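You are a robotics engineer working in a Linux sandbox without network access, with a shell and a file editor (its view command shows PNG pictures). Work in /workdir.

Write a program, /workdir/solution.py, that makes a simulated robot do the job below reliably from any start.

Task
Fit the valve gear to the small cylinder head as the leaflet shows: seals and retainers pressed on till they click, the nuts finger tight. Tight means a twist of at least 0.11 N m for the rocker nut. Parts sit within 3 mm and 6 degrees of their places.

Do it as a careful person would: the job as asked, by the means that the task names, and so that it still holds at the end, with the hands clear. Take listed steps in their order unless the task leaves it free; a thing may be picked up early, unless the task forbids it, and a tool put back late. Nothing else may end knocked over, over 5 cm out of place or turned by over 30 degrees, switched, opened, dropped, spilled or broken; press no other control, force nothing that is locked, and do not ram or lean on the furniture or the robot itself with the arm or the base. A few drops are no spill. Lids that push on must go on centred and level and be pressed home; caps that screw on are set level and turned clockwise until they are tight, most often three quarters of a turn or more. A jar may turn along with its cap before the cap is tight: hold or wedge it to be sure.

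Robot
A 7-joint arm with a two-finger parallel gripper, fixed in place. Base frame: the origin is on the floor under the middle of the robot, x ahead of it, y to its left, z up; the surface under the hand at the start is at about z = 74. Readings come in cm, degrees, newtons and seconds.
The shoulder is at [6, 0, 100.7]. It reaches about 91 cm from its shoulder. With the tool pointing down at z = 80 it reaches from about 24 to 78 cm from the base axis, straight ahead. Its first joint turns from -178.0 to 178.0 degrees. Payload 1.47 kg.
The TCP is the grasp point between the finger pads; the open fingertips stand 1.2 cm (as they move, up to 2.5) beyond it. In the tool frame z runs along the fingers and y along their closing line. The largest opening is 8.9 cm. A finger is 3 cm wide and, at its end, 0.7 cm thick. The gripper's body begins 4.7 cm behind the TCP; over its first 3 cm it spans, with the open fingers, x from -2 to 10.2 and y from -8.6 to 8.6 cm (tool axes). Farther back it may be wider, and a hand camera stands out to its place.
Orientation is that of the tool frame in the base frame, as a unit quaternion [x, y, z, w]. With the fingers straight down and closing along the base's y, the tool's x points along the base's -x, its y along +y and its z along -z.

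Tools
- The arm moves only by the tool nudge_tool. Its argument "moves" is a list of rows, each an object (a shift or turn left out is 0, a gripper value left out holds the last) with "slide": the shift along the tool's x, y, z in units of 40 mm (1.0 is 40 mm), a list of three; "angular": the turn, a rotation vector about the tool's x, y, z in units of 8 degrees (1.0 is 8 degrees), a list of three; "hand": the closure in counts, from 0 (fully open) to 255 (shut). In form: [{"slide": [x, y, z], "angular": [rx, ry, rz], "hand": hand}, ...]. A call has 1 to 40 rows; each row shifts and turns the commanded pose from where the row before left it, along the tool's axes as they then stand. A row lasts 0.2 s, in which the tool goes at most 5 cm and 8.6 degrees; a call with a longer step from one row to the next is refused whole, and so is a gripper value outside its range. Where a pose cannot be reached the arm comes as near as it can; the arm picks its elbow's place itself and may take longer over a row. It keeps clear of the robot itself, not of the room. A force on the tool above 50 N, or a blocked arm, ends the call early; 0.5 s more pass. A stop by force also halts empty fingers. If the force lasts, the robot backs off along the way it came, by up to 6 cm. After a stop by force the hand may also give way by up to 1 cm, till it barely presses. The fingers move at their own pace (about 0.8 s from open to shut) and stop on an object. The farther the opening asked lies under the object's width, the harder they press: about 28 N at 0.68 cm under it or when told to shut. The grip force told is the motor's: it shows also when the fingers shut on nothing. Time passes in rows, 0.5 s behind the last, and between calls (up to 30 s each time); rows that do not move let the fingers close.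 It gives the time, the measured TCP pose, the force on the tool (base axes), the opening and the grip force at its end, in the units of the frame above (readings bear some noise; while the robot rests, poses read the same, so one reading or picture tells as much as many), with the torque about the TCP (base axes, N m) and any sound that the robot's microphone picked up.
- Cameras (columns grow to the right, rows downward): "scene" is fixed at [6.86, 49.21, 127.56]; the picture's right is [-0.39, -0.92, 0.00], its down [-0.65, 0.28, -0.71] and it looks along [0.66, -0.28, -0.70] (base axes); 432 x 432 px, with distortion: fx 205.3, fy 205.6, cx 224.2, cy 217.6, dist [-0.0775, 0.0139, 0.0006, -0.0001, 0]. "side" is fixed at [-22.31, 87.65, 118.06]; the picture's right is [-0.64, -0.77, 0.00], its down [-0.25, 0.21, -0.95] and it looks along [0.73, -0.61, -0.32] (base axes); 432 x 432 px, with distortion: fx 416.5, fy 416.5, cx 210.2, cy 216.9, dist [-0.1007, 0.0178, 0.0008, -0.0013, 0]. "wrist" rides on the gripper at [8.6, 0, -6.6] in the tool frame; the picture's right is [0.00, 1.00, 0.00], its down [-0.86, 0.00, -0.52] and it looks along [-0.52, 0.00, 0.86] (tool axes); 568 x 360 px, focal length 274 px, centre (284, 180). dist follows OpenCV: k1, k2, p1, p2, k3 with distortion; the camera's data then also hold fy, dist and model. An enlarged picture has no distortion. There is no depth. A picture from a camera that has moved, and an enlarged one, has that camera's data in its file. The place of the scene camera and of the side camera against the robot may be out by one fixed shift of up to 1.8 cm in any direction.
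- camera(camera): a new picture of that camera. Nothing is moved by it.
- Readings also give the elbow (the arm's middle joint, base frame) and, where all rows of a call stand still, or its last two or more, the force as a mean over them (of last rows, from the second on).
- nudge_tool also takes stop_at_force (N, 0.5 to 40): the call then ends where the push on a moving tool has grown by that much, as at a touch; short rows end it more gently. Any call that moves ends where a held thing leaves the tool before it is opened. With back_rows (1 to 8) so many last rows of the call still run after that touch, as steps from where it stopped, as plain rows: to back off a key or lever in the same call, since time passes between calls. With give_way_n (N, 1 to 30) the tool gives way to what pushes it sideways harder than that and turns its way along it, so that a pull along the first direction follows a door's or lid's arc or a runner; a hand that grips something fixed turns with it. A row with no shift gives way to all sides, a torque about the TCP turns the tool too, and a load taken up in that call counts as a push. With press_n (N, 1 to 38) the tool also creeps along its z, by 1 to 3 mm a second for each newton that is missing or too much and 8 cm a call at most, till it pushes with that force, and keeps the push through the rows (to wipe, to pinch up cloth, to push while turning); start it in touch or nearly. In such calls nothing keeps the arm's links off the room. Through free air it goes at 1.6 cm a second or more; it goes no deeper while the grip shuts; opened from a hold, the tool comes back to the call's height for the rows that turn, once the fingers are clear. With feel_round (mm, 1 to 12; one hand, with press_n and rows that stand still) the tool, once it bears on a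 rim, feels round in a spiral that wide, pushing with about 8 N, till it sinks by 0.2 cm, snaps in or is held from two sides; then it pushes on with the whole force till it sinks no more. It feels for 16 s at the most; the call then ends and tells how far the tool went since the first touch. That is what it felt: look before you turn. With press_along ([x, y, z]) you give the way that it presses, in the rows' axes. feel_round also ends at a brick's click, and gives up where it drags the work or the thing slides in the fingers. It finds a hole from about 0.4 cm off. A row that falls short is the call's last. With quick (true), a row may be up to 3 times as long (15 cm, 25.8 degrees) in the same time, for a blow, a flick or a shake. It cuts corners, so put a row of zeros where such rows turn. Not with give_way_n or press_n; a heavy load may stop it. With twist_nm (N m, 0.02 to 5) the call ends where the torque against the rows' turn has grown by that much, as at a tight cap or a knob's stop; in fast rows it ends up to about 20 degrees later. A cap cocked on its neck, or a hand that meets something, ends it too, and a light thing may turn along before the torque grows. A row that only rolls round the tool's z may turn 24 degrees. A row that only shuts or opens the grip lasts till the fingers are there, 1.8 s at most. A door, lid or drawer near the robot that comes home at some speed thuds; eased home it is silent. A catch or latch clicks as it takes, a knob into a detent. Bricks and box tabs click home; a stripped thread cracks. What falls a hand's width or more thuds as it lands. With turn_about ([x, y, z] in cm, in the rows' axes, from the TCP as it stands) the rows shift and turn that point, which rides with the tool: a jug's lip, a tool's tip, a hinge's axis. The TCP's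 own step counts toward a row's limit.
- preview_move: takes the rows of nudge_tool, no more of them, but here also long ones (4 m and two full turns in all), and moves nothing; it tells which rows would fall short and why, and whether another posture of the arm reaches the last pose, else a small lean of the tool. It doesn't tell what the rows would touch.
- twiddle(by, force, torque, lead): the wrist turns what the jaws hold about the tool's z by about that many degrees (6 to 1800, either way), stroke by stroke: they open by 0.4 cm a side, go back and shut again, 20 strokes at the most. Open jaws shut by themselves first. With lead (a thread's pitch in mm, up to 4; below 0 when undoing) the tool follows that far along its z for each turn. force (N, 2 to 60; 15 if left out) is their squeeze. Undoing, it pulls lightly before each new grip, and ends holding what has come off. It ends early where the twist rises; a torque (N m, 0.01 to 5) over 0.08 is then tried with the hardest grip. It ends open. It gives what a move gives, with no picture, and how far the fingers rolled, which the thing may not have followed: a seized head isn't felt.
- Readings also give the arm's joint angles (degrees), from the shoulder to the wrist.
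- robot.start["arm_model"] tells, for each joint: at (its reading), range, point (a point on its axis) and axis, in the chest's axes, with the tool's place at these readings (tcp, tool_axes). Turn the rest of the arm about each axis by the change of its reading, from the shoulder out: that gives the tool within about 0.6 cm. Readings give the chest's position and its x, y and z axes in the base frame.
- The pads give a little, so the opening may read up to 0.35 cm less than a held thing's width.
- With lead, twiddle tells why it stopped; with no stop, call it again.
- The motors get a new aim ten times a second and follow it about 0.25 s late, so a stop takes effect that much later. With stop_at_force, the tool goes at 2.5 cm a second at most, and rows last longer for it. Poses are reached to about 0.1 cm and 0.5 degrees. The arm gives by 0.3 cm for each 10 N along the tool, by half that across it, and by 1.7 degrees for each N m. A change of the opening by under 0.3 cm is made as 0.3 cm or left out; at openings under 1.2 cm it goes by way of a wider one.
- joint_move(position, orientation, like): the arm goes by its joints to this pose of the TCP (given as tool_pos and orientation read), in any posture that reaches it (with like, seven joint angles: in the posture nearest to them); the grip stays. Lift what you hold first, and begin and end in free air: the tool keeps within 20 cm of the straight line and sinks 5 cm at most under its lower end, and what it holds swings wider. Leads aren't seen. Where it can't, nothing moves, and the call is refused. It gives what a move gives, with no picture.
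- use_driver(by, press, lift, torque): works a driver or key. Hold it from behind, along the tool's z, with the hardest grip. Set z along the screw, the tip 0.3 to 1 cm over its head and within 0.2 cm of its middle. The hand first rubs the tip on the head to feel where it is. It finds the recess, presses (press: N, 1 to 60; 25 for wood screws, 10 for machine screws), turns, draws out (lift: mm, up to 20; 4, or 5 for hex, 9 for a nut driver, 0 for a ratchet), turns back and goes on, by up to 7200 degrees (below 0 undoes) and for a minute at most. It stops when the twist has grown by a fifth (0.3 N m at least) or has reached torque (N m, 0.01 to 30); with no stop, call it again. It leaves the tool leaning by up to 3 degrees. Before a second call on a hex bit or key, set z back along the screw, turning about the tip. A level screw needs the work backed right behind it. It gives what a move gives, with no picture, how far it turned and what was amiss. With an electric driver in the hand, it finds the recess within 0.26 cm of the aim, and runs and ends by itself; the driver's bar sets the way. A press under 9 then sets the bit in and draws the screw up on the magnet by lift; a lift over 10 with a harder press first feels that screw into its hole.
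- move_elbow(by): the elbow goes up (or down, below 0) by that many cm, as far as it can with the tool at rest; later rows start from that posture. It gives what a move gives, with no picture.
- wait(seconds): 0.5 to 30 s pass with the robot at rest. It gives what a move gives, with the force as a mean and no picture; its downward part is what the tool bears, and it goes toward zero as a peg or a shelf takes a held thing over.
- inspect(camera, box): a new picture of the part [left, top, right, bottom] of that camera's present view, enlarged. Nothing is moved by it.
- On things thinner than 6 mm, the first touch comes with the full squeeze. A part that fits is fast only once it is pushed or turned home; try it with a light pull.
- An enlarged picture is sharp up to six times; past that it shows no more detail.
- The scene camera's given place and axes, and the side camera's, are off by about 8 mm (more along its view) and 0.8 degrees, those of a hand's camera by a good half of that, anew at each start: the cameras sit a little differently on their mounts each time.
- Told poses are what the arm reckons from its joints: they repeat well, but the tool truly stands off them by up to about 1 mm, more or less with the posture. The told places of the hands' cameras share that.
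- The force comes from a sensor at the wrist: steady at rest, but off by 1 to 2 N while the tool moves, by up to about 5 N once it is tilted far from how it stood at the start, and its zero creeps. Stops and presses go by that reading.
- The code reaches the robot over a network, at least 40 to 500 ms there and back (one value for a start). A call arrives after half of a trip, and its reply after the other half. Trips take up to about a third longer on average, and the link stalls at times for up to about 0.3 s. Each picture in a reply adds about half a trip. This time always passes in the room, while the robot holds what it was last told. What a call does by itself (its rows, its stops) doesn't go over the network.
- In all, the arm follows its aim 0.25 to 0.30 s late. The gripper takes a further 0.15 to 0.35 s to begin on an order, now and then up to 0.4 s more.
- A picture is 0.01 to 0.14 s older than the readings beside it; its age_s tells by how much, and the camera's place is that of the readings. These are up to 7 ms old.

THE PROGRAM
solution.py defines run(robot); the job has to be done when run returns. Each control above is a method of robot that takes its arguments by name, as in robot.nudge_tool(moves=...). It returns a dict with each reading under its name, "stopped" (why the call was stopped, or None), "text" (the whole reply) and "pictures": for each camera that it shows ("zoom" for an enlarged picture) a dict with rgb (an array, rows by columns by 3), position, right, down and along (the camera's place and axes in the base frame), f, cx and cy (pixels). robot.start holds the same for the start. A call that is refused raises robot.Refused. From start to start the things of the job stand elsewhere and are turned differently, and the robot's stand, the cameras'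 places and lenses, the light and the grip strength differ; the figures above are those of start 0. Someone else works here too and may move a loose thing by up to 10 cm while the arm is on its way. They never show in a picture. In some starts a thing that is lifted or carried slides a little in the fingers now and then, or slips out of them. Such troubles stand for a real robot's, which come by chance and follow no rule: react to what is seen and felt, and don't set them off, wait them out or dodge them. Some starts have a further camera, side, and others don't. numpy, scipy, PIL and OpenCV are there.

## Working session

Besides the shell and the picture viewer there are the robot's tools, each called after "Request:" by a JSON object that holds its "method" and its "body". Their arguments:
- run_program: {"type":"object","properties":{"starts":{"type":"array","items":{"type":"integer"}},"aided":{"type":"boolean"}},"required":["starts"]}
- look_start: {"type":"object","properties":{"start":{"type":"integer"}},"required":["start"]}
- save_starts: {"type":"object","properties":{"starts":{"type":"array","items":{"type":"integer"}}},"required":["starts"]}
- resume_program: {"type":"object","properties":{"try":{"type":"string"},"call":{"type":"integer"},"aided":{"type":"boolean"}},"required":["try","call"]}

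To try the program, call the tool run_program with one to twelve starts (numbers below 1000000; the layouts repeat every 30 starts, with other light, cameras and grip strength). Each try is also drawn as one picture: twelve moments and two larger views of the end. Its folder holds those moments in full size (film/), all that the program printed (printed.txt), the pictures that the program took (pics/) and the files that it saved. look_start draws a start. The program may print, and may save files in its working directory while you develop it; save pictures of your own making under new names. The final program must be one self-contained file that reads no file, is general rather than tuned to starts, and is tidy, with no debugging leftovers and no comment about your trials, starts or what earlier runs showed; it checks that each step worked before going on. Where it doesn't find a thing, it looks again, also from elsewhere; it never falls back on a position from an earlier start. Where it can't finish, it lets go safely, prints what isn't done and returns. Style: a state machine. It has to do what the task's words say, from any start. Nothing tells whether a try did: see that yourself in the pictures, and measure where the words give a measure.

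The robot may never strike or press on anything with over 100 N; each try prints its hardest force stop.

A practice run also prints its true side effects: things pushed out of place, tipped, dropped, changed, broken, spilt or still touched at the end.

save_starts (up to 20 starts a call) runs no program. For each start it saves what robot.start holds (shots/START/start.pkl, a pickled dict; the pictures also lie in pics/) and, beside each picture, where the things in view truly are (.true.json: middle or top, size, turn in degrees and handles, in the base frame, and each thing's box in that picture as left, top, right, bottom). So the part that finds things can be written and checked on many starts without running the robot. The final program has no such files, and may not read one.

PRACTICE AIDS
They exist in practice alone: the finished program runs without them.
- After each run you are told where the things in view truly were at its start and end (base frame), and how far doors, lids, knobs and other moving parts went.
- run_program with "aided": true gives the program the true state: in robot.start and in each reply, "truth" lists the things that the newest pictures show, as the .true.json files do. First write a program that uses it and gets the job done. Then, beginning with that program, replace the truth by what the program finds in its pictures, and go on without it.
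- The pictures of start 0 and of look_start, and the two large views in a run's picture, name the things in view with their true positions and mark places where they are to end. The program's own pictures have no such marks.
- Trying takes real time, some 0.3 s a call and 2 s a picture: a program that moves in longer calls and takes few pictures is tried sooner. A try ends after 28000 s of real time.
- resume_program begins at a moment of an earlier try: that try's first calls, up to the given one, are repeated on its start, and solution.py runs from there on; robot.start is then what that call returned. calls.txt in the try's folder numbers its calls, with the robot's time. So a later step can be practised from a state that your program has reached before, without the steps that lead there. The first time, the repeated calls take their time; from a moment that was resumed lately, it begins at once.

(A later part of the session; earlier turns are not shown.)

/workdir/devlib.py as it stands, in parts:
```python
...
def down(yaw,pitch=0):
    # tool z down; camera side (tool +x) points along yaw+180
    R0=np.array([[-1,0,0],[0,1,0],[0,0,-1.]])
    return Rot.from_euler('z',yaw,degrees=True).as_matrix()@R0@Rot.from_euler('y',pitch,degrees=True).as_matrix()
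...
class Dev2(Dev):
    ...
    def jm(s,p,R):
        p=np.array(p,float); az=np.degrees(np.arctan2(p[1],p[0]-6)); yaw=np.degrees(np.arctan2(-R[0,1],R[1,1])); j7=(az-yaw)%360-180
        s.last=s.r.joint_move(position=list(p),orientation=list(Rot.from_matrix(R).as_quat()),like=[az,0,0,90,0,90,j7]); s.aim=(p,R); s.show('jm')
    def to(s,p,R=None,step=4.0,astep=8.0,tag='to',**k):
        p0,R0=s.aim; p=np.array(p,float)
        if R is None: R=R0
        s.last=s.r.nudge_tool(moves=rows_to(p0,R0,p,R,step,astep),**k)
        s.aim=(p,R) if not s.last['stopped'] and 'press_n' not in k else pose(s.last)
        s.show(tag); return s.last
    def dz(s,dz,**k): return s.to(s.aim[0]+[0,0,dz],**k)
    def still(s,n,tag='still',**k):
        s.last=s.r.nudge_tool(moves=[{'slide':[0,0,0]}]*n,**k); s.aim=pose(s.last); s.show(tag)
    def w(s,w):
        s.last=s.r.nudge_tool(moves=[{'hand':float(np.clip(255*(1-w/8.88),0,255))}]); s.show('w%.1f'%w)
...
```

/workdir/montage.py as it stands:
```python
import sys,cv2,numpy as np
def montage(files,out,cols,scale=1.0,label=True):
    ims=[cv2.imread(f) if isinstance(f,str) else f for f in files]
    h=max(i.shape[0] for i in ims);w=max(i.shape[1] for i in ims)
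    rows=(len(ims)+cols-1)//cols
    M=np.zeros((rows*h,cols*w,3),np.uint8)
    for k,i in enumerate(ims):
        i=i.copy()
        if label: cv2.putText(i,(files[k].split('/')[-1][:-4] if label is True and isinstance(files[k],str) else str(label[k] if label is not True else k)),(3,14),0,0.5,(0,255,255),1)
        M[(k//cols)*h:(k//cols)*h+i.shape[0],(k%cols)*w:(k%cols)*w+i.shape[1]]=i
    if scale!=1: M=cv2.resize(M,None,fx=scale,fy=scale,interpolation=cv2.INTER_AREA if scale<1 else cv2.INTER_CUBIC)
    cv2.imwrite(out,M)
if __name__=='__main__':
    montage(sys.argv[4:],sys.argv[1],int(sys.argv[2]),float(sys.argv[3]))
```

```bash
cd /workdir
cat runs/010_start0/calls.txt | head -40; cut -c1-250 runs/010_start0/printed.txt | head -50; ls runs/010_start0
```

```text
1 1.9 s joint_move
2 4.0 s nudge_tool
3 6.6 s nudge_tool
4 9.2 s nudge_tool
5 11.0 s nudge_tool
6 11.4 s inspect
7 13.5 s joint_move
8 14.6 s nudge_tool
9 14.9 s camera
10 16.9 s nudge_tool
11 17.3 s camera
12 18.5 s nudge_tool
13 19.6 s nudge_tool
14 20.7 s nudge_tool
15 21.8 s nudge_tool
16 22.9 s nudge_tool
17 24.0 s nudge_tool
18 25.1 s nudge_tool
19 26.3 s nudge_tool
20 26.7 s camera
21 27.2 s inspect
22 28.9 s nudge_tool
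23 30.1 s nudge_tool
24 30.4 s camera
25 31.0 s inspect
26 33.2 s joint_move
27 34.7 s nudge_tool
28 36.4 s nudge_tool
29 38.8 s nudge_tool
30 40.5 s nudge_tool
31 40.8 s inspect
32 43.0 s joint_move
33 48.1 s nudge_tool
34 48.4 s camera
35 50.0 s nudge_tool
36 51.3 s nudge_tool
37 51.6 s camera
38 52.2 s inspect
39 54.1 s joint_move
40 55.5 s nudge_tool
jm         t1.9 p[31.72, 51.65, 92.01] F[0.2, -0.2, -0.5] T[0.03, 0.02, 0.0] w8.88 g0.1 {}
w3.5       t4.0 p[31.64, 51.59, 91.98] F[-0.1, 0.2, -0.1] T[-0.04, -0.01, 0.0] w3.52 g0.0 {'mean force': [-0.06, 0.24, -0.07]}
to         t6.6 p[31.68, 51.61, 76.73] F[0.0, 0.1, -0.2] T[-0.04, -0.01, -0.01] w3.52 g0.1 {}
w0.0       t9.2 p[31.67, 51.6, 76.66] F[-0.3, -0.2, 0.5] T[-0.03, 0.0, -0.01] w1.52 g28.6 {'mean force': [-0.1, 0.13, -0.15]}
to         t11.0 p[31.69, 51.53, 91.61] F[0.3, 0.0, -0.5] T[0.01, 0.05, 0.0] w1.52 g27.5 {}
jm         t13.5 p[47.46, 28.82, 92.77] F[0.1, -0.1, -0.1] T[0.01, 0.02, -0.01] w1.52 g27.8 {}
to         t14.6 p[47.55, 28.89, 89.69] F[-0.3, 0.2, -0.1] T[-0.03, -0.03, 0.0] w1.52 g28.1 {}
slide      t16.9 p[47.53, 28.81, 88.06] F[0.0, -0.9, -0.2] T[-0.01, -0.03, 0.01] w1.52 g27.9 {'stopped': "stopped in row 5: the force on the tool changed by as much as was asked; the commanded pose now lies on the row's line, as far along as the tool
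   TRUTH stem seal [47.4, 28.8, 86.1] -168.0 1 [85.4, 86.8]
push       t18.5 p[47.54, 28.85, 88.1] F[-0.3, -0.7, 1.8] T[-0.03, -0.01, 0.0] w1.52 g27.8 {}
push       t19.6 p[47.53, 28.81, 88.04] F[0.6, -1.6, 3.2] T[-0.05, -0.03, 0.01] w1.52 g28.2 {}
push       t20.7 p[47.56, 28.76, 87.98] F[-0.7, -4.4, 5.0] T[-0.09, 0.01, 0.0] w1.52 g27.9 {}
push       t21.8 p[47.53, 28.76, 87.59] F[0.9, -2.4, 1.8] T[-0.04, -0.02, 0.0] w1.52 g27.7 {}
push       t22.9 p[47.53, 28.74, 87.4] F[1.2, -2.4, 1.7] T[-0.04, -0.02, 0.0] w1.52 g28.0 {}
push       t24.0 p[47.52, 28.74, 87.34] F[0.8, -2.6, 2.0] T[-0.05, -0.03, 0.0] w1.52 g27.9 {}
push       t25.1 p[47.54, 28.73, 87.16] F[0.8, -2.5, 1.6] T[-0.06, -0.04, 0.0] w1.52 g28.0 {}
push       t26.3 p[47.56, 28.76, 87.0] F[0.7, -2.5, 1.8] T[-0.09, -0.02, 0.0] w1.52 g27.7 {}
   TRUTH stem seal [47.4, 28.7, 85.0] -168.0 1 [84.3, 85.7]
w3.0       t28.9 p[47.48, 28.89, 86.98] F[0.0, 0.3, 0.0] T[-0.04, -0.01, 0.0] w3.04 g0.2 {'mean force': [0.19, -0.34, 0.22]}
to         t30.1 p[47.41, 28.83, 92.74] F[0.1, 0.1, -0.6] T[-0.01, 0.01, -0.01] w3.04 g0.0 {}
   TRUTH stem seal [47.4, 28.7, 82.4] 174.0 0 [81.7, 83.1]
jm         t33.2 p[34.4, 30.51, 91.96] F[-0.1, -0.1, -0.1] T[0.03, 0.0, 0.0] w3.04 g0.1 {}
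w4.5       t34.7 p[34.42, 30.52, 91.95] F[0.0, 0.0, 0.0] T[0.0, 0.01, 0.0] w4.52 g0.0 {'mean force': [0.0, -0.17, -0.03]}
to         t36.4 p[34.4, 30.49, 78.42] F[-0.2, 0.2, -0.3] T[-0.03, -0.01, 0.01] w4.52 g0.1 {}
w0.0       t38.8 p[34.38, 30.49, 78.44] F[-0.1, 0.2, 0.0] T[-0.03, 0.01, 0.0] w2.56 g27.5 {'mean force': [-0.04, 0.16, -0.03]}
to         t40.5 p[34.33, 30.49, 93.37] F[-0.5, 0.2, -0.5] T[-0.04, -0.06, 0.01] w2.56 g27.7 {}
jm         t43.0 p[47.56, 28.81, 94.69] F[0.0, 0.2, -0.5] T[-0.04, 0.01, 0.0] w2.56 g28.0 {}
slide      t48.1 p[47.47, 28.78, 85.14] F[-0.9, -1.8, -1.0] T[-0.09, 0.03, 0.0] w2.56 g27.9 {'stopped': "stopped in row 20: the force on the tool changed by as much as was asked; the commanded pose now lies on the row's line, as far along as the tool
   TRUTH checking spring [47.4, 28.8, 82.9] 127.0 0 [80.7, 85.1]
w4.0       t50.0 p[47.51, 28.86, 85.26] F[-0.1, 0.1, -0.1] T[-0.02, -0.01, -0.01] w3.96 g0.0 {'mean force': [-0.39, -0.66, -0.32]}
to         t51.3 p[47.51, 28.91, 92.83] F[0.1, 0.1, 0.1] T[-0.02, 0.02, -0.02] w3.96 g0.0 {}
   TRUTH checking spring [47.4, 28.7, 82.8] 131.0 0 [80.6, 85.0]
jm         t54.1 p[45.0, 45.31, 91.99] F[-0.3, 0.3, -0.1] T[-0.04, -0.02, -0.01] w3.96 g0.1 {}
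w4.5       t55.5 p[44.99, 45.32, 92.01] F[0.0, 0.1, -0.2] T[-0.01, 0.02, 0.0] w4.48 g0.1 {'mean force': [-0.05, 0.1, -0.24]}
to         t57.3 p[44.98, 45.25, 77.97] F[0.0, 0.1, -0.3] T[-0.02, -0.01, 0.0] w4.48 g0.0 {}
w0.0       t58.8 p[44.98, 45.26, 77.97] F[0.0, 0.2, -0.2] T[-0.03, 0.01, 0.0] w2.68 g28.1 {'mean force': [0.0, 0.1, -0.14]}
to         t60.6 p[44.97, 45.32, 93.02] F[0.0, 0.2, -0.2] T[-0.02, 0.02, -0.01] w2.68 g28.1 {}
jm         t63.2 p[47.42, 28.84, 92.67] F[-0.1, 0.2, -0.3] T[-0.03, 0.0, 0.0] w2.68 g27.7 {}
slide      t67.1 p[47.47, 28.8, 88.97] F[-0.1, 0.0, -0.1] T[-0.04, 0.05, 0.0] w2.68 g28.2 {'stopped': "stopped in row 15: the force on the tool changed by as much as was asked; the commanded pose now lies on the row's line, as far along as the tool g
   TRUTH spring retainer [47.5, 28.8, 86.8] -90.0 1 [86.3, 87.3]
push       t68.7 p[47.49, 28.81, 89.0] F[-0.7, -0.4, 2.1] T[-0.06, 0.06, 0.0] w2.68 g27.9 {}
push       t69.8 p[47.48, 28.8, 88.97] F[-1.9, -1.3, 6.1] T[-0.1, 0.11, -0.01] w2.68 g28.5 {}
push       t70.9 p[47.47, 28.79, 88.97] F[-2.7, -2.0, 8.0] T[-0.08, 0.12, 0.01] w2.68 g27.7 {}
push       t71.9 p[47.48, 28.79, 88.94] F[-3.0, -2.1, 9.3] T[-0.12, 0.15, -0.01] w2.68 g28.0 {}
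push       t73.0 p[47.54, 28.82, 88.84] F[-2.9, -2.2, 10.3] T[-0.13, 0.14, -0.01] w2.72 g28.2 {}
push       t74.1 p[47.45, 28.73, 88.25] F[-2.6, -3.3, 5.8] T[-0.1, 0.05, -0.01] w2.72 g27.7 {}
push       t75.2 p[47.45, 28.72, 88.24] F[-3.8, -3.5, 8.2] T[-0.09, 0.07, -0.01] w2.72 g27.9 {}
push       t76.3 p[47.45, 28.73, 88.24] F[-4.6, -4.0, 10.1] T[-0.11, 0.09, -0.01] w2.72 g27.5 {}
   TRUTH spring retainer [47.4, 28.7, 86.1] -90.0 8 [85.4, 86.8]
w4.0       t79.6 p[47.44, 28.72, 88.22] F[0.1, 0.3, 0.3] T[-0.03, 0.02, -0.01] w3.96 g0.0 {'mean force': [0.11, 0.15, 0.4]}
calls.txt
film
film.png
pics
printed.txt
ret_done.pkl
ret_done.png
ret_hand.pkl
ret_hand.png
ret_in.pkl
ret_in.png
rock_done.pkl
rock_done.png
rock_hand.pkl
rock_hand.png
rock_hover.pkl
rock_hover.png
seal_done.pkl
seal_done.png
seal_hand.pkl
seal_hand.png
seal_hover.pkl
seal_hover.png
seal_in.pkl
seal_in.png
solution.py
spring_done.pkl
spring_done.png
spring_hand.pkl
spring_hand.png
```

```bash
cd /workdir && cat runs/012_start0/calls.txt | tr '\n' ';' | cut -c1-2500; echo; cut -c1-220 runs/012_start0/printed.txt | head -70
```

```text
1 1.9 s joint_move;2 4.0 s nudge_tool;3 6.6 s nudge_tool;4 9.2 s nudge_tool;5 11.0 s nudge_tool;6 11.4 s inspect;7 13.5 s joint_move;8 14.6 s nudge_tool;9 14.9 s camera;10 16.9 s nudge_tool;11 17.3 s camera;12 18.5 s nudge_tool;13 19.6 s nudge_tool;14 20.7 s nudge_tool;15 21.8 s nudge_tool;16 22.9 s nudge_tool;17 24.0 s nudge_tool;18 25.1 s nudge_tool;19 26.3 s nudge_tool;20 26.7 s camera;21 27.2 s inspect;22 28.9 s nudge_tool;23 30.1 s nudge_tool;24 31.2 s joint_move;25 32.9 s nudge_tool;26 36.5 s nudge_tool;27 37.8 s nudge_tool;28 40.4 s nudge_tool;29 43.4 s nudge_tool;30 45.9 s nudge_tool;31 48.5 s nudge_tool;32 51.0 s nudge_tool;33 51.2 s camera;34 53.5 s nudge_tool;35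 54.9 s nudge_tool;36 55.2 s camera;37 55.7 s camera;38 56.2 s inspect;39 58.5 s joint_move;40 60.0 s nudge_tool;41 61.6 s nudge_tool;42 63.9 s nudge_tool;43 65.6 s nudge_tool;44 67.6 s joint_move;45 72.7 s nudge_tool;46 74.2 s nudge_tool;47 75.5 s nudge_tool;48 75.9 s camera;49 78.6 s joint_move;50 80.7 s nudge_tool;51 82.5 s nudge_tool;52 84.0 s nudge_tool;53 85.9 s nudge_tool;54 87.7 s joint_move;55 92.0 s nudge_tool;56 92.3 s camera;57 94.3 s nudge_tool;58 95.4 s nudge_tool;59 97.1 s nudge_tool;60 98.5 s nudge_tool;61 98.8 s camera;62 100.4 s nudge_tool;63 103.0 s nudge_tool;64 105.4 s nudge_tool;65 107.9 s nudge_tool;66 111.2 s nudge_tool;67 114.6 s nudge_tool;68 114.9 s camera;69 116.3 s nudge_tool;70 116.7 s camera;71 117.1 s camera;72 117.6 s inspect;73 123.5 s joint_move;74 125.2 s nudge_tool;75 127.1 s nudge_tool;76 128.8 s nudge_tool;77 130.6 s nudge_tool;78 136.3 s joint_move;79 140.6 s nudge_tool;80 141.0 s camera;81 142.6 s nudge_tool;82 143.9 s nudge_tool;83 144.3 s camera;

jm         t31.2 p[47.39, 28.72, 92.76] F[0.0, 0.2, -0.2] T[-0.04, 0.0, 0.0] w3.04 g0.0 {}
w0.8       t32.9 p[47.39, 28.73, 92.75] F[-0.1, 0.3, -0.2] T[-0.04, -0.01, 0.0] w0.88 g0.1 {'mean force': [-0.01, 0.23, -0.21]}
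to         t36.5 p[47.34, 28.72, 85.91] F[0.0, 0.1, 0.1] T[-0.03, 0.0, -0.01] w0.88 g0.1 {}
to         t37.8 p[47.52, 28.72, 85.61] F[-0.1, 0.2, 0.2] T[-0.03, 0.03, -0.01] w0.88 g0.0 {'stopped': 'stopped in row 1: the force on the tool changed by as much a'}
press10    t40.4 p[47.51, 28.76, 85.58] F[-2.5, -3.0, 10.3] T[-0.11, 0.08, 0.0] w0.92 g0.9 {'mean force': [-2.25, -2.76, 9.46]}
press20    t43.4 p[47.55, 28.7, 85.37] F[-3.8, -2.4, 16.5] T[-0.06, 0.19, 0.0] w1.56 g13.7 {'mean force': [-5.28, -4.89, 18.4]}
press25    t45.9 p[47.58, 28.82, 85.45] F[-7.7, -5.9, 25.0] T[-0.26, 0.23, -0.02] w0.84 g1.8 {'mean force': [-7.16, -5.59, 24.12], 'heard': 'snap'}
press30    t48.5 p[47.57, 28.82, 85.45] F[-8.8, -6.0, 30.2] T[-0.3, 0.28, -0.02] w0.84 g1.5 {'mean force': [-8.62, -6.06, 29.47]}
press35    t51.0 p[47.58, 28.84, 85.45] F[-11.1, -7.7, 35.9] T[-0.38, 0.36, -0.02] w0.88 g2.8 {'mean force': [-10.64, -7.46, 34.7]}
   TRUTH stem seal [47.4, 28.7, 82.3] 175.0 0 [81.6, 83.0]
w1.6       t53.5 p[47.58, 28.81, 85.47] F[0.0, 0.3, -0.1] T[-0.04, 0.01, 0.0] w1.6 g0.1 {'mean force': [0.01, 0.16, 0.18]}
to         t54.9 p[47.23, 28.54, 90.73] F[-0.1, 0.0, -0.1] T[-0.01, 0.02, -0.01] w1.6 g0.1 {}
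   TRUTH stem seal [47.4, 28.7, 82.3] 175.0 0 [81.6, 83.0]
jm         t58.5 p[34.38, 30.48, 91.98] F[0.0, -0.1, 0.1] T[0.02, 0.02, -0.01] w1.6 g0.1 {}
w4.5       t60.0 p[34.41, 30.5, 92.0] F[0.1, 0.2, 0.1] T[-0.03, 0.01, 0.0] w4.48 g0.1 {'mean force': [0.14, 0.14, 0.12]}
to         t61.6 p[34.39, 30.5, 78.5] F[0.3, 0.5, -0.1] T[-0.04, 0.03, 0.0] w4.48 g0.0 {}
w0.0       t63.9 p[34.39, 30.49, 78.51] F[0.0, 0.2, 0.1] T[-0.03, 0.01, 0.01] w2.56 g27.6 {'mean force': [-0.07, 0.16, -0.01]}
to         t65.6 p[34.34, 30.48, 93.54] F[0.0, 0.0, -0.1] T[-0.01, 0.0, 0.0] w2.56 g27.9 {}
jm         t67.6 p[47.43, 28.72, 94.72] F[-0.2, 0.1, -0.3] T[-0.01, -0.03, 0.0] w2.56 g27.8 {}
slide      t72.7 p[47.47, 28.7, 85.1] F[0.0, 0.1, 0.7] T[-0.03, -0.01, -0.01] w2.56 g27.6 {'stopped': 'stopped in row 20: the force on the tool changed by as much '}
w4.0       t74.2 p[47.47, 28.69, 85.1] F[-0.1, 0.2, 0.2] T[-0.03, -0.01, 0.0] w3.96 g0.1 {'mean force': [-0.05, 0.2, 0.27]}
to         t75.5 p[47.32, 28.74, 92.66] F[-0.1, 0.2, -0.2] T[-0.02, -0.02, 0.01] w3.96 g0.2 {}
   TRUTH checking spring [47.4, 28.7, 82.8] 128.0 0 [80.6, 85.0]
jm         t78.6 p[45.01, 45.2, 92.0] F[0.1, 0.2, -0.1] T[-0.03, 0.04, -0.01] w3.96 g0.1 {}
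w4.5       t80.7 p[44.94, 45.35, 91.99] F[0.0, 0.3, 0.0] T[-0.04, 0.0, -0.01] w4.48 g0.1 {'mean force': [0.1, 0.21, -0.02]}
to         t82.5 p[45.03, 45.39, 78.07] F[0.0, 0.2, 0.4] T[-0.02, 0.0, 0.0] w4.48 g0.1 {}
w0.0       t84.0 p[44.97, 45.3, 78.02] F[-0.4, 0.2, 0.3] T[-0.03, -0.05, 0.0] w2.68 g27.9 {'mean force': [-0.28, 0.24, 0.21]}
to         t85.9 p[44.97, 45.32, 93.02] F[0.1, 0.3, 0.0] T[-0.03, 0.02, -0.02] w2.68 g28.3 {}
jm         t87.7 p[47.38, 28.72, 92.73] F[-0.1, 0.3, -0.5] T[-0.04, -0.01, 0.01] w2.68 g27.6 {}
slide      t92.0 p[47.42, 28.67, 87.77] F[-0.1, 0.3, -0.2] T[-0.04, -0.01, -0.01] w2.68 g28.5 {}
   TRUTH spring retainer [47.4, 28.7, 85.5] -90.0 0 [85.0, 86.0]
w4.0       t94.3 p[47.42, 28.69, 87.8] F[0.0, 0.2, 0.0] T[-0.04, 0.0, 0.0] w4.0 g0.1 {'mean force': [-0.04, 0.23, -0.14]}
to         t95.4 p[47.43, 28.78, 89.83] F[-0.1, 0.2, 0.0] T[-0.05, 0.0, -0.01] w4.0 g0.0 {}
w1.2       t97.1 p[47.38, 28.75, 89.78] F[-0.3, 0.1, 0.0] T[-0.02, -0.04, -0.01] w1.2 g0.1 {'mean force': [-0.22, 0.17, 0.02]}
to         t98.5 p[47.36, 28.72, 88.65] F[0.1, 0.2, 0.0] T[-0.03, 0.03, 0.0] w1.2 g0.0 {}
   TRUTH spring retainer [47.4, 28.7, 85.3] -90.0 0 [84.8, 85.7]
to         t100.4 p[47.47, 28.78, 88.23] F[-0.3, 0.0, 1.4] T[-0.04, 0.0, -0.01] w1.2 g0.2 {'stopped': 'stopped in row 1: the force on the tool changed by as much a'}
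press10    t103.0 p[47.47, 28.77, 88.21] F[-2.9, -1.0, 10.6] T[-0.06, 0.12, -0.01] w1.2 g0.0 {'mean force': [-2.72, -1.22, 9.17]}
press20    t105.4 p[47.42, 28.8, 88.13] F[-6.8, -3.5, 20.2] T[-0.2, 0.26, 0.04] w1.24 g1.2 {'mean force': [-6.32, -3.23, 18.79], 'heard': 'snap'}
press25    t107.9 p[47.43, 28.81, 88.13] F[-9.0, -5.5, 26.1] T[-0.3, 0.33, 0.07] w1.28 g2.3 {'mean force': [-8.54, -5.01, 24.62]}
press30    t111.2 p[47.49, 28.85, 88.12] F[-8.5, -4.7, 27.6] T[-0.17, 0.25, -0.03] w0.88 g9.1 {'mean force': [-9.59, -5.62, 28.85]}
press35    t114.6 p[47.5, 29.0, 88.04] F[-10.6, -5.1, 35.2] T[-0.34, 0.41, -0.06] w2.0 g7.0 {'mean force': [-11.45, -6.23, 34.69]}
   TRUTH spring retainer [47.4, 28.7, 85.1] -91.0 0 [84.7, 85.6]
to         t116.3 p[47.35, 28.42, 90.76] F[0.0, 0.1, 0.0] T[-0.01, 0.02, -0.01] w1.08 g0.0 {}
   TRUTH spring retainer [47.4, 28.7, 85.1] -91.0 0 [84.7, 85.6]
   TRUTH checking spring [47.4, 28.7, 82.8] 128.0 0 [80.6, 85.0]
jm         t123.5 p[37.65, 12.52, 92.01] F[-0.1, 0.0, 0.1] T[0.0, 0.0, -0.01] w1.08 g0.0 {}
w4.5       t125.2 p[37.66, 12.53, 92.02] F[0.0, -0.1, 0.1] T[0.01, 0.02, -0.02] w4.48 g0.0 {'mean force': [0.03, -0.04, 0.07]}
to         t127.1 p[37.59, 12.6, 76.84] F[0.2, 0.2, 0.1] T[-0.03, 0.03, -0.01] w4.48 g0.1 {}
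w0.0       t128.8 p[37.57, 12.55, 76.82] F[0.0, 0.0, 0.1] T[0.01, 0.0, -0.02] w2.16 g27.2 {'mean force': [-0.01, -0.01, 0.01]}
to         t130.6 p[37.55, 12.57, 91.8] F[0.0, -0.3, -0.7] T[0.03, 0.0, -0.02] w2.16 g28.0 {}
jm         t136.3 p[51.24, 28.71, 92.67] F[-0.1, 0.0, -0.3] T[0.0, 0.0, 0.0] w2.16 g27.5 {}
slide      t140.6 p[51.27, 28.75, 88.61] F[-0.2, 0.1, 0.6] T[-0.01, -0.01, -0.01] w2.16 g28.2 {'stopped': 'stopped in row 17: the force on the tool changed by as much '}
   TRUTH rocker arm [50.5, 28.7, 86.6] -90.0 0 [85.8, 87.4]
w4.0       t142.6 p[51.28, 28.75, 88.6] F[-0.1, 0.0, 0.2] T[0.0, 0.01, -0.01] w3.96 g0.0 {'mean force': [-0.14, -0.04, 0.23]}
to         t143.9 p[51.14, 28.68, 93.65] F[0.1, -0.1, -0.2] T[0.01, 0.01, -0.02] w3.96 g0.0 {}
   TRUTH rocker arm [50.5, 28.7, 86.6] -90.0 0 [85.8, 87.4]
```

```bash
cd /workdir && cat > exp.py <<'EOF'
def run(robot):
    d=Dev2(robot); d.L=200
    H=np.array([50.06,19.90,80.71]); V=H+[-2.64,8.82,0]
    def tr(name,near,c='side'):
        T=[t for t in robot.camera(camera=c)['truth'] if name in t['name']]
        if not T: print('no truth'); return
        t=min(T,key=lambda t:np.linalg.norm(np.array(t['centre'])-near)); print('   TRUTH',t['name'],t['centre'],t['yaw'],t['tilt'],t['foot_top_z']); return t
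    d.aim=(np.array([47.56,28.82,87.0]),down(0))
    d.to([V[0],V[1],86.5],step=.3)
    d.to([V[0],V[1],84.9],step=.5)
    d.dz(-1.0,step=.2,stop_at_force=6)
    d.still(8,press_n=15); d.still(8,press_n=24);d.still(8,press_n=30);d.still(8,press_n=36)
    tr('seal',V)
    d.dz(2.5,step=.2,stop_at_force=6)
    d.dz(.6,step=.1,stop_at_force=6)
    tr('seal',V)
    d.w(3); d.dz(8)
    d.jm([34.4,30.5,92],down(0)); d.w(4.5); d.to([34.4,30.5,78.5]); d.w(0); d.dz(15)
    d.jm([V[0],V[1],94.7],down(180)); d.to([V[0],V[1],85.6],step=1); d.w(4); d.dz(8)
    d.jm([45,45.3,92],down(180)); d.to([45,45.3,78.0]); d.w(0); d.dz(15)
    d.jm([V[0]+.2,V[1]+.1,92],down(180)); d.dz(-4,step=.25,stop_at_force=5); tr('retainer',V)
    d.still(10,press_n=10,feel_round=3); print(d.last['text'][:300]); tr('retainer',V)
    d.still(8,press_n=24);d.still(8,press_n=32); tr('retainer',V)
    d.w(4); d.dz(8); tr('retainer',V)
EOF
cat devlib.py exp.py > solution.py
```

```text
(no output)
```

Request:
{"method": "resume_program", "body": {"try": "010_start0", "call": 19, "aided": true}}

```text
start 0: the program ran to its end; ended at 97 s after 37 calls; force stops 0; side effects: none; picture: runs/017_start0/film.png
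truly, at the start (base frame, cm): checking spring middle [45.9, 65.3, 76.2], turned 179.0 degrees; rocker arm middle [40.7, -17.3, 75.6], turned -63.0 degrees; checking spring middle [59.3, 45.5, 76.2], turned 45.0 degrees; rocker arm middle [59.6, -6.0, 74.8], turned 48.0 degrees; checking spring middle [34.4, 30.5, 76.2], turned 127.0 degrees; rocker arm middle [37.5, 11.8, 74.8], turned -8.0 degrees; checking spring middle [40.4, 31.5, 76.2], turned 177.0 degrees; rocker arm middle [37.9, -8.7, 75.6], turned 17.0 degrees; stem seal middle [31.7, 51.6, 74.7], turned -170.0 degrees; spring retainer middle [45.0, 56.1, 75.8], turned -90.0 degrees; rocker nut middle [47.1, -24.1, 74.8], turned -164.0 degrees; stem seal middle [60.6, 60.9, 74.7], turned -39.0 degrees; spring retainer middle [45.0, 50.7, 75.8], turned -90.0 degrees; rocker nut middle [67.9, -19.4, 74.8], turned 107.0 degrees; stem seal middle [62.4, 35.9, 74.7], turned 154.0 degrees; spring retainer middle [45.0, 45.3, 75.8], turned -90.0 degrees
truly, at the end (base frame, cm): checking spring middle [45.9, 65.3, 76.2], turned 179.0 degrees; rocker arm middle [40.7, -17.3, 75.6], turned -63.0 degrees; checking spring middle [59.3, 45.5, 76.2], turned 45.0 degrees; rocker arm middle [59.6, -6.0, 74.8], turned 48.0 degrees; checking spring middle [47.4, 28.7, 82.8], turned -45.0 degrees; rocker arm middle [37.5, 11.8, 74.8], turned -8.0 degrees; checking spring middle [40.4, 31.5, 76.2], turned 177.0 degrees; rocker arm middle [37.9, -8.7, 75.6], turned 17.0 degrees; stem seal middle [47.4, 28.7, 82.3], turned -166.0 degrees; spring retainer middle [45.0, 56.1, 75.8], turned -90.0 degrees; rocker nut middle [47.1, -24.1, 74.8], turned -164.0 degrees; stem seal middle [60.6, 60.9, 74.7], turned -39.0 degrees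; spring retainer middle [45.0, 50.7, 75.8], turned -90.0 degrees; rocker nut middle [67.9, -19.4, 74.8], turned 107.0 degrees; stem seal middle [62.4, 35.9, 74.7], turned 154.0 degrees; spring retainer middle [47.4, 28.7, 85.1], turned -90.0 degrees
42, 28.7, 94.63] F[-0.1, 0.2, -0.2] T[-0.03, -0.01, 0.0] w2.56 g28.3 {}
to         t64.4 p[47.42, 28.73, 85.58] F[0.1, 0.1, -0.3] T[-0.01, 0.02, -0.01] w2.56 g27.9 {}
w4.0       t65.9 p[47.43, 28.72, 85.6] F[0.0, 0.2, -0.1] T[-0.03, 0.01, 0.0] w3.96 g0.1 {'mean force': [0.13, 0.16, -0.16]}
to         t67.2 p[47.4, 28.69, 93.58] F[0.0, 0.0, -0.5] T[0.0, 0.01, -0.01] w3.96 g0.1 {}
jm         t69.5 p[45.08, 45.21, 92.0] F[0.2, -0.2, 0.0] T[0.03, 0.03, -0.01] w3.96 g0.1 {}
to         t72.1 p[45.03, 45.34, 78.04] F[0.1, 0.2, -0.2] T[-0.03, 0.03, 0.0] w3.96 g0.1 {}
w0.0       t73.5 p[45.03, 45.33, 78.02] F[0.1, 0.1, 0.0] T[-0.02, 0.01, 0.0] w2.68 g27.8 {'mean force': [0.07, 0.09, -0.1]}
to         t75.2 p[44.98, 45.28, 92.96] F[0.0, 0.2, -0.7] T[-0.03, 0.01, -0.01] w2.68 g28.1 {}
jm         t76.8 p[47.58, 28.81, 92.04] F[0.0, 0.1, -0.4] T[-0.01, 0.01, -0.01] w2.68 g28.0 {}
to         t80.5 p[47.64, 28.86, 89.12] F[-0.5, 0.0, 1.6] T[-0.07, 0.03, -0.01] w2.68 g28.1 {'stopped': "stopped in row 14: the force on the tool changed by as much as was asked; the commanded pose now lies on the row's line, as far along as the tool got"}
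   TRUTH spring retainer [47.6, 28.9, 86.9] -90.0 1 [86.4, 87.4]
still      t86.3 p[47.44, 28.73, 87.48] F[0.0, 0.1, 1.0] T[-0.05, 0.01, 0.0] w2.68 g27.7 {'stopped': 'stopped in row 10: it sank and bears again, or is held from two sides; the commanded pose is now the measured one', 'mean force': [-1.35, -0.84, 6.13], 'the tool went since the first touch': [-0.23, -0.16, -1.62]}
time: 86.3
tool_pos: [47.44, 28.73, 87.48]
orientation: [1.0, 0.001, 0.004, 0.001]
ft_force: [0.0, 0.1, 1.0]
mean force: [-1.35, -0.84, 6.13]
wrist_torque: [-0.05, 0.01, 0.0]
width: 2.68
gripper_force: 27.7
joint angles: [36.2, 12.5, -1.4, 117.5, -0.1, 49.7, 34.9]
elbow: [15.32, 6.69, 128.21]
joints
   TRUTH spring retainer [47.4, 28.7, 85.3] -90.0 1 [84.8, 85.8]
still      t89.3 p[47.74, 28.73, 86.26] F[-3.0, -3.9, 16.9] T[-0.05, 0.06, 0.0] w2.68 g27.4 {'mean force': [-3.86, -4.01, 15.07]}
still      t91.7 p[47.98, 28.71, 83.89] F[-3.1, -5.7, 23.9] T[0.0, 0.1, 0.02] w2.6 g27.9 {'mean force': [-2.4, -4.93, 19.79], 'heard': 'snap'}
   TRUTH spring retainer [47.4, 28.7, 85.1] -90.0 0 [84.7, 85.6]
w4.0       t94.2 p[48.03, 28.8, 83.9] F[0.0, 0.2, 0.1] T[-0.03, 0.01, 0.0] w4.0 g0.0 {'mean force': [-0.08, 0.04, 0.23]}
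to         t96.3 p[47.62, 28.78, 90.25] F[-0.1, 0.1, 0.0] T[-0.02, -0.02, 0.0] w4.0 g0.0 {}
   TRUTH spring retainer [47.4, 28.7, 85.1] -90.0 0 [84.7, 85.6]
```

```bash
cd /workdir && cut -c1-420 runs/017_start0/printed.txt
```

```text
to         t27.6 p[47.51, 28.71, 86.61] F[3.0, -1.5, 2.3] T[-0.06, -0.05, 0.01] w1.52 g27.7 {}
to         t29.3 p[47.5, 28.74, 85.0] F[3.5, -1.5, 2.4] T[-0.07, -0.08, -0.01] w1.52 g28.2 {}
to         t31.4 p[47.51, 28.72, 84.4] F[2.7, -1.2, 1.0] T[-0.07, -0.06, 0.0] w1.52 g28.3 {'stopped': "stopped in row 5: the force on the tool changed by as much as was asked; the commanded pose now lies on the row's line, as far along as the tool got"}
still      t33.9 p[47.54, 28.74, 84.37] F[-1.6, -5.3, 15.2] T[-0.19, 0.02, 0.01] w1.52 g27.5 {'mean force': [-1.22, -5.01, 13.72]}
still      t36.4 p[47.57, 28.72, 84.15] F[-5.4, -8.4, 23.3] T[-0.2, 0.09, 0.0] w1.52 g27.3 {'mean force': [-4.58, -7.35, 22.43], 'heard': 'snap'}
still      t38.9 p[47.68, 28.71, 83.48] F[-6.7, -10.3, 31.9] T[-0.28, 0.19, 0.02] w1.48 g28.1 {'mean force': [-4.99, -8.92, 26.42]}
still      t41.4 p[47.68, 28.71, 83.48] F[-8.4, -11.5, 35.8] T[-0.29, 0.24, 0.0] w1.48 g28.5 {'mean force': [-8.22, -11.44, 35.5]}
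   TRUTH stem seal [47.4, 28.7, 82.3] -166.0 0 [81.6, 83.0]
to         t43.1 p[47.68, 28.71, 83.49] F[1.1, -0.9, 0.5] T[-0.01, -0.04, 0.0] w1.48 g27.3 {'stopped': "stopped in row 2: the force on the tool changed by as much as was asked; the commanded pose now lies on the row's line, as far along as the tool got"}
to         t44.9 p[47.68, 28.7, 83.49] F[0.1, -0.4, -0.3] T[0.0, 0.0, -0.01] w1.48 g27.8 {'stopped': "stopped in row 5: the force on the tool changed by as much as was asked; the commanded pose now lies on the row's line, as far along as the tool got"}
   TRUTH stem seal [47.4, 28.7, 82.3] -166.0 0 [81.6, 83.0]
w3.0       t46.9 p[47.68, 28.71, 83.49] F[-0.1, 0.1, 0.1] T[-0.02, -0.01, -0.01] w3.0 g0.1 {'mean force': [-0.12, 0.05, 0.09]}
to         t48.2 p[47.67, 28.67, 91.48] F[0.1, -0.1, -0.1] T[-0.01, 0.04, 0.01] w3.0 g0.0 {}
jm         t50.3 p[34.42, 30.47, 92.03] F[-0.2, 0.1, -0.3] T[-0.01, -0.02, 0.0] w3.0 g0.0 {}
w4.5       t51.8 p[34.42, 30.47, 92.03] F[-0.1, 0.1, -0.3] T[-0.02, -0.01, 0.0] w4.52 g0.0 {'mean force': [-0.14, 0.1, -0.28]}
to         t53.5 p[34.47, 30.51, 78.49] F[0.3, 0.3, 0.1] T[-0.04, 0.05, 0.0] w4.52 g0.1 {}
w0.0       t55.4 p[34.44, 30.49, 78.48] F[0.1, 0.3, -0.2] T[-0.04, 0.02, 0.0] w2.56 g28.3 {'mean force': [0.09, 0.27, -0.09]}
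to         t57.1 p[34.34, 30.5, 93.43] F[0.2, 0.1, -0.3] T[-0.02, 0.05, 0.0] w2.56 g28.5 {}
jm         t61.4 p[47.42, 28.7, 94.63] F[-0.1, 0.2, -0.2] T[-0.03, -0.01, 0.0] w2.56 g28.3 {}
to         t64.4 p[47.42, 28.73, 85.58] F[0.1, 0.1, -0.3] T[-0.01, 0.02, -0.01] w2.56 g27.9 {}
w4.0       t65.9 p[47.43, 28.72, 85.6] F[0.0, 0.2, -0.1] T[-0.03, 0.01, 0.0] w3.96 g0.1 {'mean force': [0.13, 0.16, -0.16]}
to         t67.2 p[47.4, 28.69, 93.58] F[0.0, 0.0, -0.5] T[0.0, 0.01, -0.01] w3.96 g0.1 {}
jm         t69.5 p[45.08, 45.21, 92.0] F[0.2, -0.2, 0.0] T[0.03, 0.03, -0.01] w3.96 g0.1 {}
to         t72.1 p[45.03, 45.34, 78.04] F[0.1, 0.2, -0.2] T[-0.03, 0.03, 0.0] w3.96 g0.1 {}
w0.0       t73.5 p[45.03, 45.33, 78.02] F[0.1, 0.1, 0.0] T[-0.02, 0.01, 0.0] w2.68 g27.8 {'mean force': [0.07, 0.09, -0.1]}
to         t75.2 p[44.98, 45.28, 92.96] F[0.0, 0.2, -0.7] T[-0.03, 0.01, -0.01] w2.68 g28.1 {}
jm         t76.8 p[47.58, 28.81, 92.04] F[0.0, 0.1, -0.4] T[-0.01, 0.01, -0.01] w2.68 g28.0 {}
to         t80.5 p[47.64, 28.86, 89.12] F[-0.5, 0.0, 1.6] T[-0.07, 0.03, -0.01] w2.68 g28.1 {'stopped': "stopped in row 14: the force on the tool changed by as much as was asked; the commanded pose now lies on the row's line, as far along as the tool got"}
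   TRUTH spring retainer [47.6, 28.9, 86.9] -90.0 1 [86.4, 87.4]
still      t86.3 p[47.44, 28.73, 87.48] F[0.0, 0.1, 1.0] T[-0.05, 0.01, 0.0] w2.68 g27.7 {'stopped': 'stopped in row 10: it sank and bears again, or is held from two sides; the commanded pose is now the measured one', 'mean force': [-1.35, -0.84, 6.13], 'the tool went since the first touch': [-0.23, -0.16, -1.62]}
time: 86.3
tool_pos: [47.44, 28.73, 87.48]
orientation: [1.0, 0.001, 0.004, 0.001]
ft_force: [0.0, 0.1, 1.0]
mean force: [-1.35, -0.84, 6.13]
wrist_torque: [-0.05, 0.01, 0.0]
width: 2.68
gripper_force: 27.7
joint angles: [36.2, 12.5, -1.4, 117.5, -0.1, 49.7, 34.9]
elbow: [15.32, 6.69, 128.21]
joints
   TRUTH spring retainer [47.4, 28.7, 85.3] -90.0 1 [84.8, 85.8]
still      t89.3 p[47.74, 28.73, 86.26] F[-3.0, -3.9, 16.9] T[-0.05, 0.06, 0.0] w2.68 g27.4 {'mean force': [-3.86, -4.01, 15.07]}
still      t91.7 p[47.98, 28.71, 83.89] F[-3.1, -5.7, 23.9] T[0.0, 0.1, 0.02] w2.6 g27.9 {'mean force': [-2.4, -4.93, 19.79], 'heard': 'snap'}
   TRUTH spring retainer [47.4, 28.7, 85.1] -90.0 0 [84.7, 85.6]
w4.0       t94.2 p[48.03, 28.8, 83.9] F[0.0, 0.2, 0.1] T[-0.03, 0.01, 0.0] w4.0 g0.0 {'mean force': [-0.08, 0.04, 0.23]}
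to         t96.3 p[47.62, 28.78, 90.25] F[-0.1, 0.1, 0.0] T[-0.02, -0.02, 0.0] w4.0 g0.0 {}
   TRUTH spring retainer [47.4, 28.7, 85.1] -90.0 0 [84.7, 85.6]
```

```bash
cd /workdir
cat > stats2.py <<'EOF'
import json,pickle,numpy as np
allp=[]
for s in range(30):
    T={}
    for c in ('wrist','scene','side'):
        try: t=json.load(open(f'shots/{s}/pics/000_{c}.true.json'))['things']
        except: continue
        for q in t: T[(q['name'],tuple(q['centre']))]=q
    T=list(T.values()); st=pickle.load(open(f'shots/{s}/start.pkl','rb'))
    ret=np.array([q['centre'] for q in T if 'retainer' in q['name']]); yaw=[q['yaw'] for q in T if 'retainer' in q['name']]
    def rr(n): return [int(np.hypot(q['centre'][0]-6,q['centre'][1])) for q in T if n in q['name']]
    print(s,len(T),np.round(st['tool_pos']).astype(int),'ret',ret.mean(0)[:2].round() if len(ret) else None,yaw[:1],'r ret',rr('ret'),'seal',rr('seal'),'spr',rr('checking'),'arm',rr('arm'),'nut',rr('nut'))
    P=np.array([q['centre'] for q in T]); D=np.linalg.norm(P[:,None,:2]-P[None,:,:2],axis=2)+np.eye(len(P))*99
    i,j=np.unravel_index(D.argmin(),D.shape); allp.append((s,round(D.min(),1),T[i]['name'][-5:],T[j]['name'][-5:]))
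print(allp)
EOF
python3 stats2.py; python3 montage.py v/a.png 6 0.55 $(for i in $(seq 0 29); do echo shots/$i/pics/000_wrist.png; done)
```

```text
0 16 [ 37  17 108] ret [45. 51.] [-90.0] r ret [68, 63, 59] seal [57, 81, 66] spr [76, 70, 41, 46] arm [38, 53, 33, 33] nut [47, 64]
1 16 [ 36   1 109] ret [31. 32.] [-45.0] r ret [42, 41, 40] seal [29, 26] spr [58, 61, 54, 34] arm [77, 78, 72, 81] nut [46, 39, 42]
2 16 [ 28  39 100] ret [24. 39.] [-45.0] r ret [45, 43, 41] seal [56, 33, 35] spr [61, 57, 28, 38] arm [69, 67, 46, 57] nut [58, 69]
3 16 [ 44   2 108] ret [53. 12.] [-88.0] r ret [49, 48, 47] seal [40, 67, 61] spr [52, 42, 44, 49] arm [78, 58, 46, 75] nut [78, 79]
4 16 [ 28  26 104] ret [61. 40.] [-89.0] r ret [71, 67, 65] seal [48, 54, 61] spr [50, 77, 57, 46] arm [45, 72, 69, 67] nut [43, 81]
5 16 [ 46 -16 102] ret [50. 36.] [-90.0] r ret [60, 56, 53] seal [53, 43, 62] spr [37, 67, 76, 52] arm [58, 37, 67, 52] nut [58, 41]
6 16 [ 38  26 107] ret [16. 52.] [-40.0] r ret [55, 52, 50] seal [62, 58, 38] spr [62, 49, 69, 33] arm [72, 60, 53, 55] nut [64, 42]
7 16 [ 46  -4 101] ret [44. 42.] [-86.0] r ret [60, 56, 53] seal [55, 66, 25] spr [65, 35, 65, 32] arm [26, 56, 38, 57] nut [48, 33]
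8 16 [ 10  40 106] ret [17. 54.] [-45.0] r ret [57, 54, 51] seal [73, 36, 74] spr [54, 74, 58, 37] arm [64, 75, 67, 58] nut [40, 36]
9 16 [ -1 -49 101] ret [ 43. -28.] [-135.0] r ret [47, 46, 45] seal [41, 32, 61] spr [50, 42, 66, 40] arm [48, 75, 62, 70] nut [55, 71]
10 16 [ 27  44 101] ret [44. 33.] [-39.0] r ret [50, 50, 51] seal [40, 48, 40] spr [63, 36, 32, 47] arm [82, 61, 74, 69] nut [55, 69]
11 16 [ 38 -27 111] ret [63. 14.] [-91.0] r ret [60, 58, 57] seal [42, 43, 50] spr [50, 47, 64, 62] arm [79, 47, 65, 57] nut [48, 43]
12 16 [ 47  26 111] ret [31. 46.] [-45.0] r ret [54, 52, 51] seal [63, 68, 49] spr [71, 48, 54, 40] arm [78, 72, 64, 49] nut [56, 74]
13 16 [  8  51 102] ret [31. 46.] [-45.0] r ret [54, 52, 51] seal [51, 44, 37] spr [46, 67, 49, 72] arm [69, 86, 73, 79] nut [61, 72]
14 16 [ 25  31 109] ret [17. 54.] [-45.0] r ret [57, 54, 51] seal [62, 49, 62] spr [59, 57, 34, 40] arm [37, 54, 58, 65] nut [64, 59]
15 16 [ 42  -8 110] ret [38. 55.] [-88.0] r ret [68, 63, 59] seal [46, 72] spr [62, 81, 30, 81] arm [45, 23, 49, 34] nut [54, 39, 36]
16 16 [ 39  25 111] ret [55. 31.] [-90.0] r ret [60, 57, 55] seal [46, 43, 67] spr [76, 40, 42, 63] arm [54, 76, 55, 66] nut [41, 36]
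17 16 [ 28  42 106] ret [55. 41.] [-90.0] r ret [67, 63, 60] seal [58, 81, 70] spr [76, 61, 44, 44] arm [38, 66, 57, 73] nut [54, 43]
18 16 [ 40  23 104] ret [55. 41.] [-90.0] r ret [67, 63, 60] seal [55, 68, 44] spr [44, 48, 39, 69] arm [45, 38, 56, 53] nut [54, 68]
19 16 [ 42   9 111] ret [17. 61.] [-45.0] r ret [64, 61, 58] seal [67, 67, 39] spr [45, 79, 55, 42] arm [70, 56, 64, 77] nut [43, 39]
20 16 [  7  49 107] ret [38. 46.] [-45.0] r ret [57, 56, 55] seal [48, 46, 61] spr [50, 78, 66, 52] arm [48, 83, 62, 80] nut [72, 76]
21 16 [ 43  19 104] ret [55. 16.] [-90.0] r ret [53, 51, 50] seal [37, 43, 70] spr [63, 42, 57, 69] arm [85, 46, 70, 69] nut [49, 55]
22 16 [ 36  28 112] ret [17. 61.] [-45.0] r ret [64, 61, 58] seal [73, 44, 69] spr [66, 49, 45, 45] arm [40, 78, 61, 71] nut [60, 58]
23 16 [ 43   3 109] ret [50. 36.] [-90.0] r ret [60, 56, 53] seal [68, 41, 75] spr [61, 51, 37, 35] arm [34, 36, 68, 57] nut [57, 39]
24 16 [ 11  48 101] ret [31. 39.] [-45.0] r ret [48, 46, 46] seal [53, 34, 63] spr [60, 39, 60, 34] arm [57, 48, 86] nut [75, 58, 48]
25 16 [ 42  20 102] ret [17. 61.] [-45.0] r ret [64, 61, 58] seal [51, 43] spr [80, 38, 45, 64] arm [67, 58, 73, 40] nut [42, 64, 76]
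26 16 [ 40   6 111] ret [50. 36.] [-90.0] r ret [60, 56, 53] seal [41, 36, 57] spr [78, 44, 33, 67] arm [37, 37, 45, 47] nut [57, 60]
27 16 [ 42   2 102] ret [35. 61.] [-90.0] r ret [72, 67, 62] seal [74, 86, 57] spr [61, 68, 50, 45] arm [54, 20, 36, 40] nut [45, 24]
28 16 [ 45  -4 110] ret [58. 36.] [-93.0] r ret [66, 62, 59] seal [59, 54, 38] spr [70, 52, 42, 44] arm [46, 37, 56, 69] nut [43, 41]
29 16 [ 38  26 108] ret [31. 39.] [-45.0] r ret [48, 46, 46] seal [65, 48, 50] spr [53, 37, 60, 49] arm [76, 78, 53, 66] nut [84, 35]
[(0, np.float64(5.4), 'ainer', 'ainer'), (1, np.float64(4.7), 'r nut', 'r nut'), (2, np.float64(5.4), 'ainer', 'ainer'), (3, np.float64(3.8), 'r nut', 'r nut'), (4, np.float64(5.4), 'ainer', 'ainer'), (5, np.float64(5.1), 'pring', 'ainer'), (6, np.float64(3.8), 'ainer', ' seal'), (7, np.float64(5.3), 'ainer', 'ainer'), (8, np.float64(2.1), 'pring', ' seal'), (9, np.float64(4.5), 'pring', 'ainer'), (10, np.float64(5.4), 'ainer', 'ainer'), (11, np.float64(3.8), ' seal', ' seal'), (12, np.float64(4.8), 'ainer', ' seal'), (13, np.float64(5.4), 'ainer', 'ainer'), (14, np.float64(4.0), ' seal', ' seal'), (15, np.float64(4.6), 'r nut', 'r nut'), (16, np.float64(4.6), ' seal', ' seal'), (17, np.float64(5.4), 'ainer', 'ainer'), (18, np.float64(5.4), 'ainer', 'ainer'), (19, np.float64(5.4), 'ainer', 'ainer'), (20, np.float64(4.9), 'pring', ' seal'), (21, np.float64(5.4), 'ainer', 'ainer'), (22, np.float64(5.4), 'ainer', 'ainer'), (23, np.float64(5.4), 'r arm', 'r nut'), (24, np.float64(5.4), 'ainer', 'ainer'), (25, np.float64(5.0), 'pring', ' seal'), (26, np.float64(5.4), 'ainer', 'ainer'), (27, np.float64(5.4), 'ainer', 'ainer'), (28, np.float64(5.1), ' seal', 'ainer'), (29, np.float64(4.5), ' seal', 'ainer')]
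```

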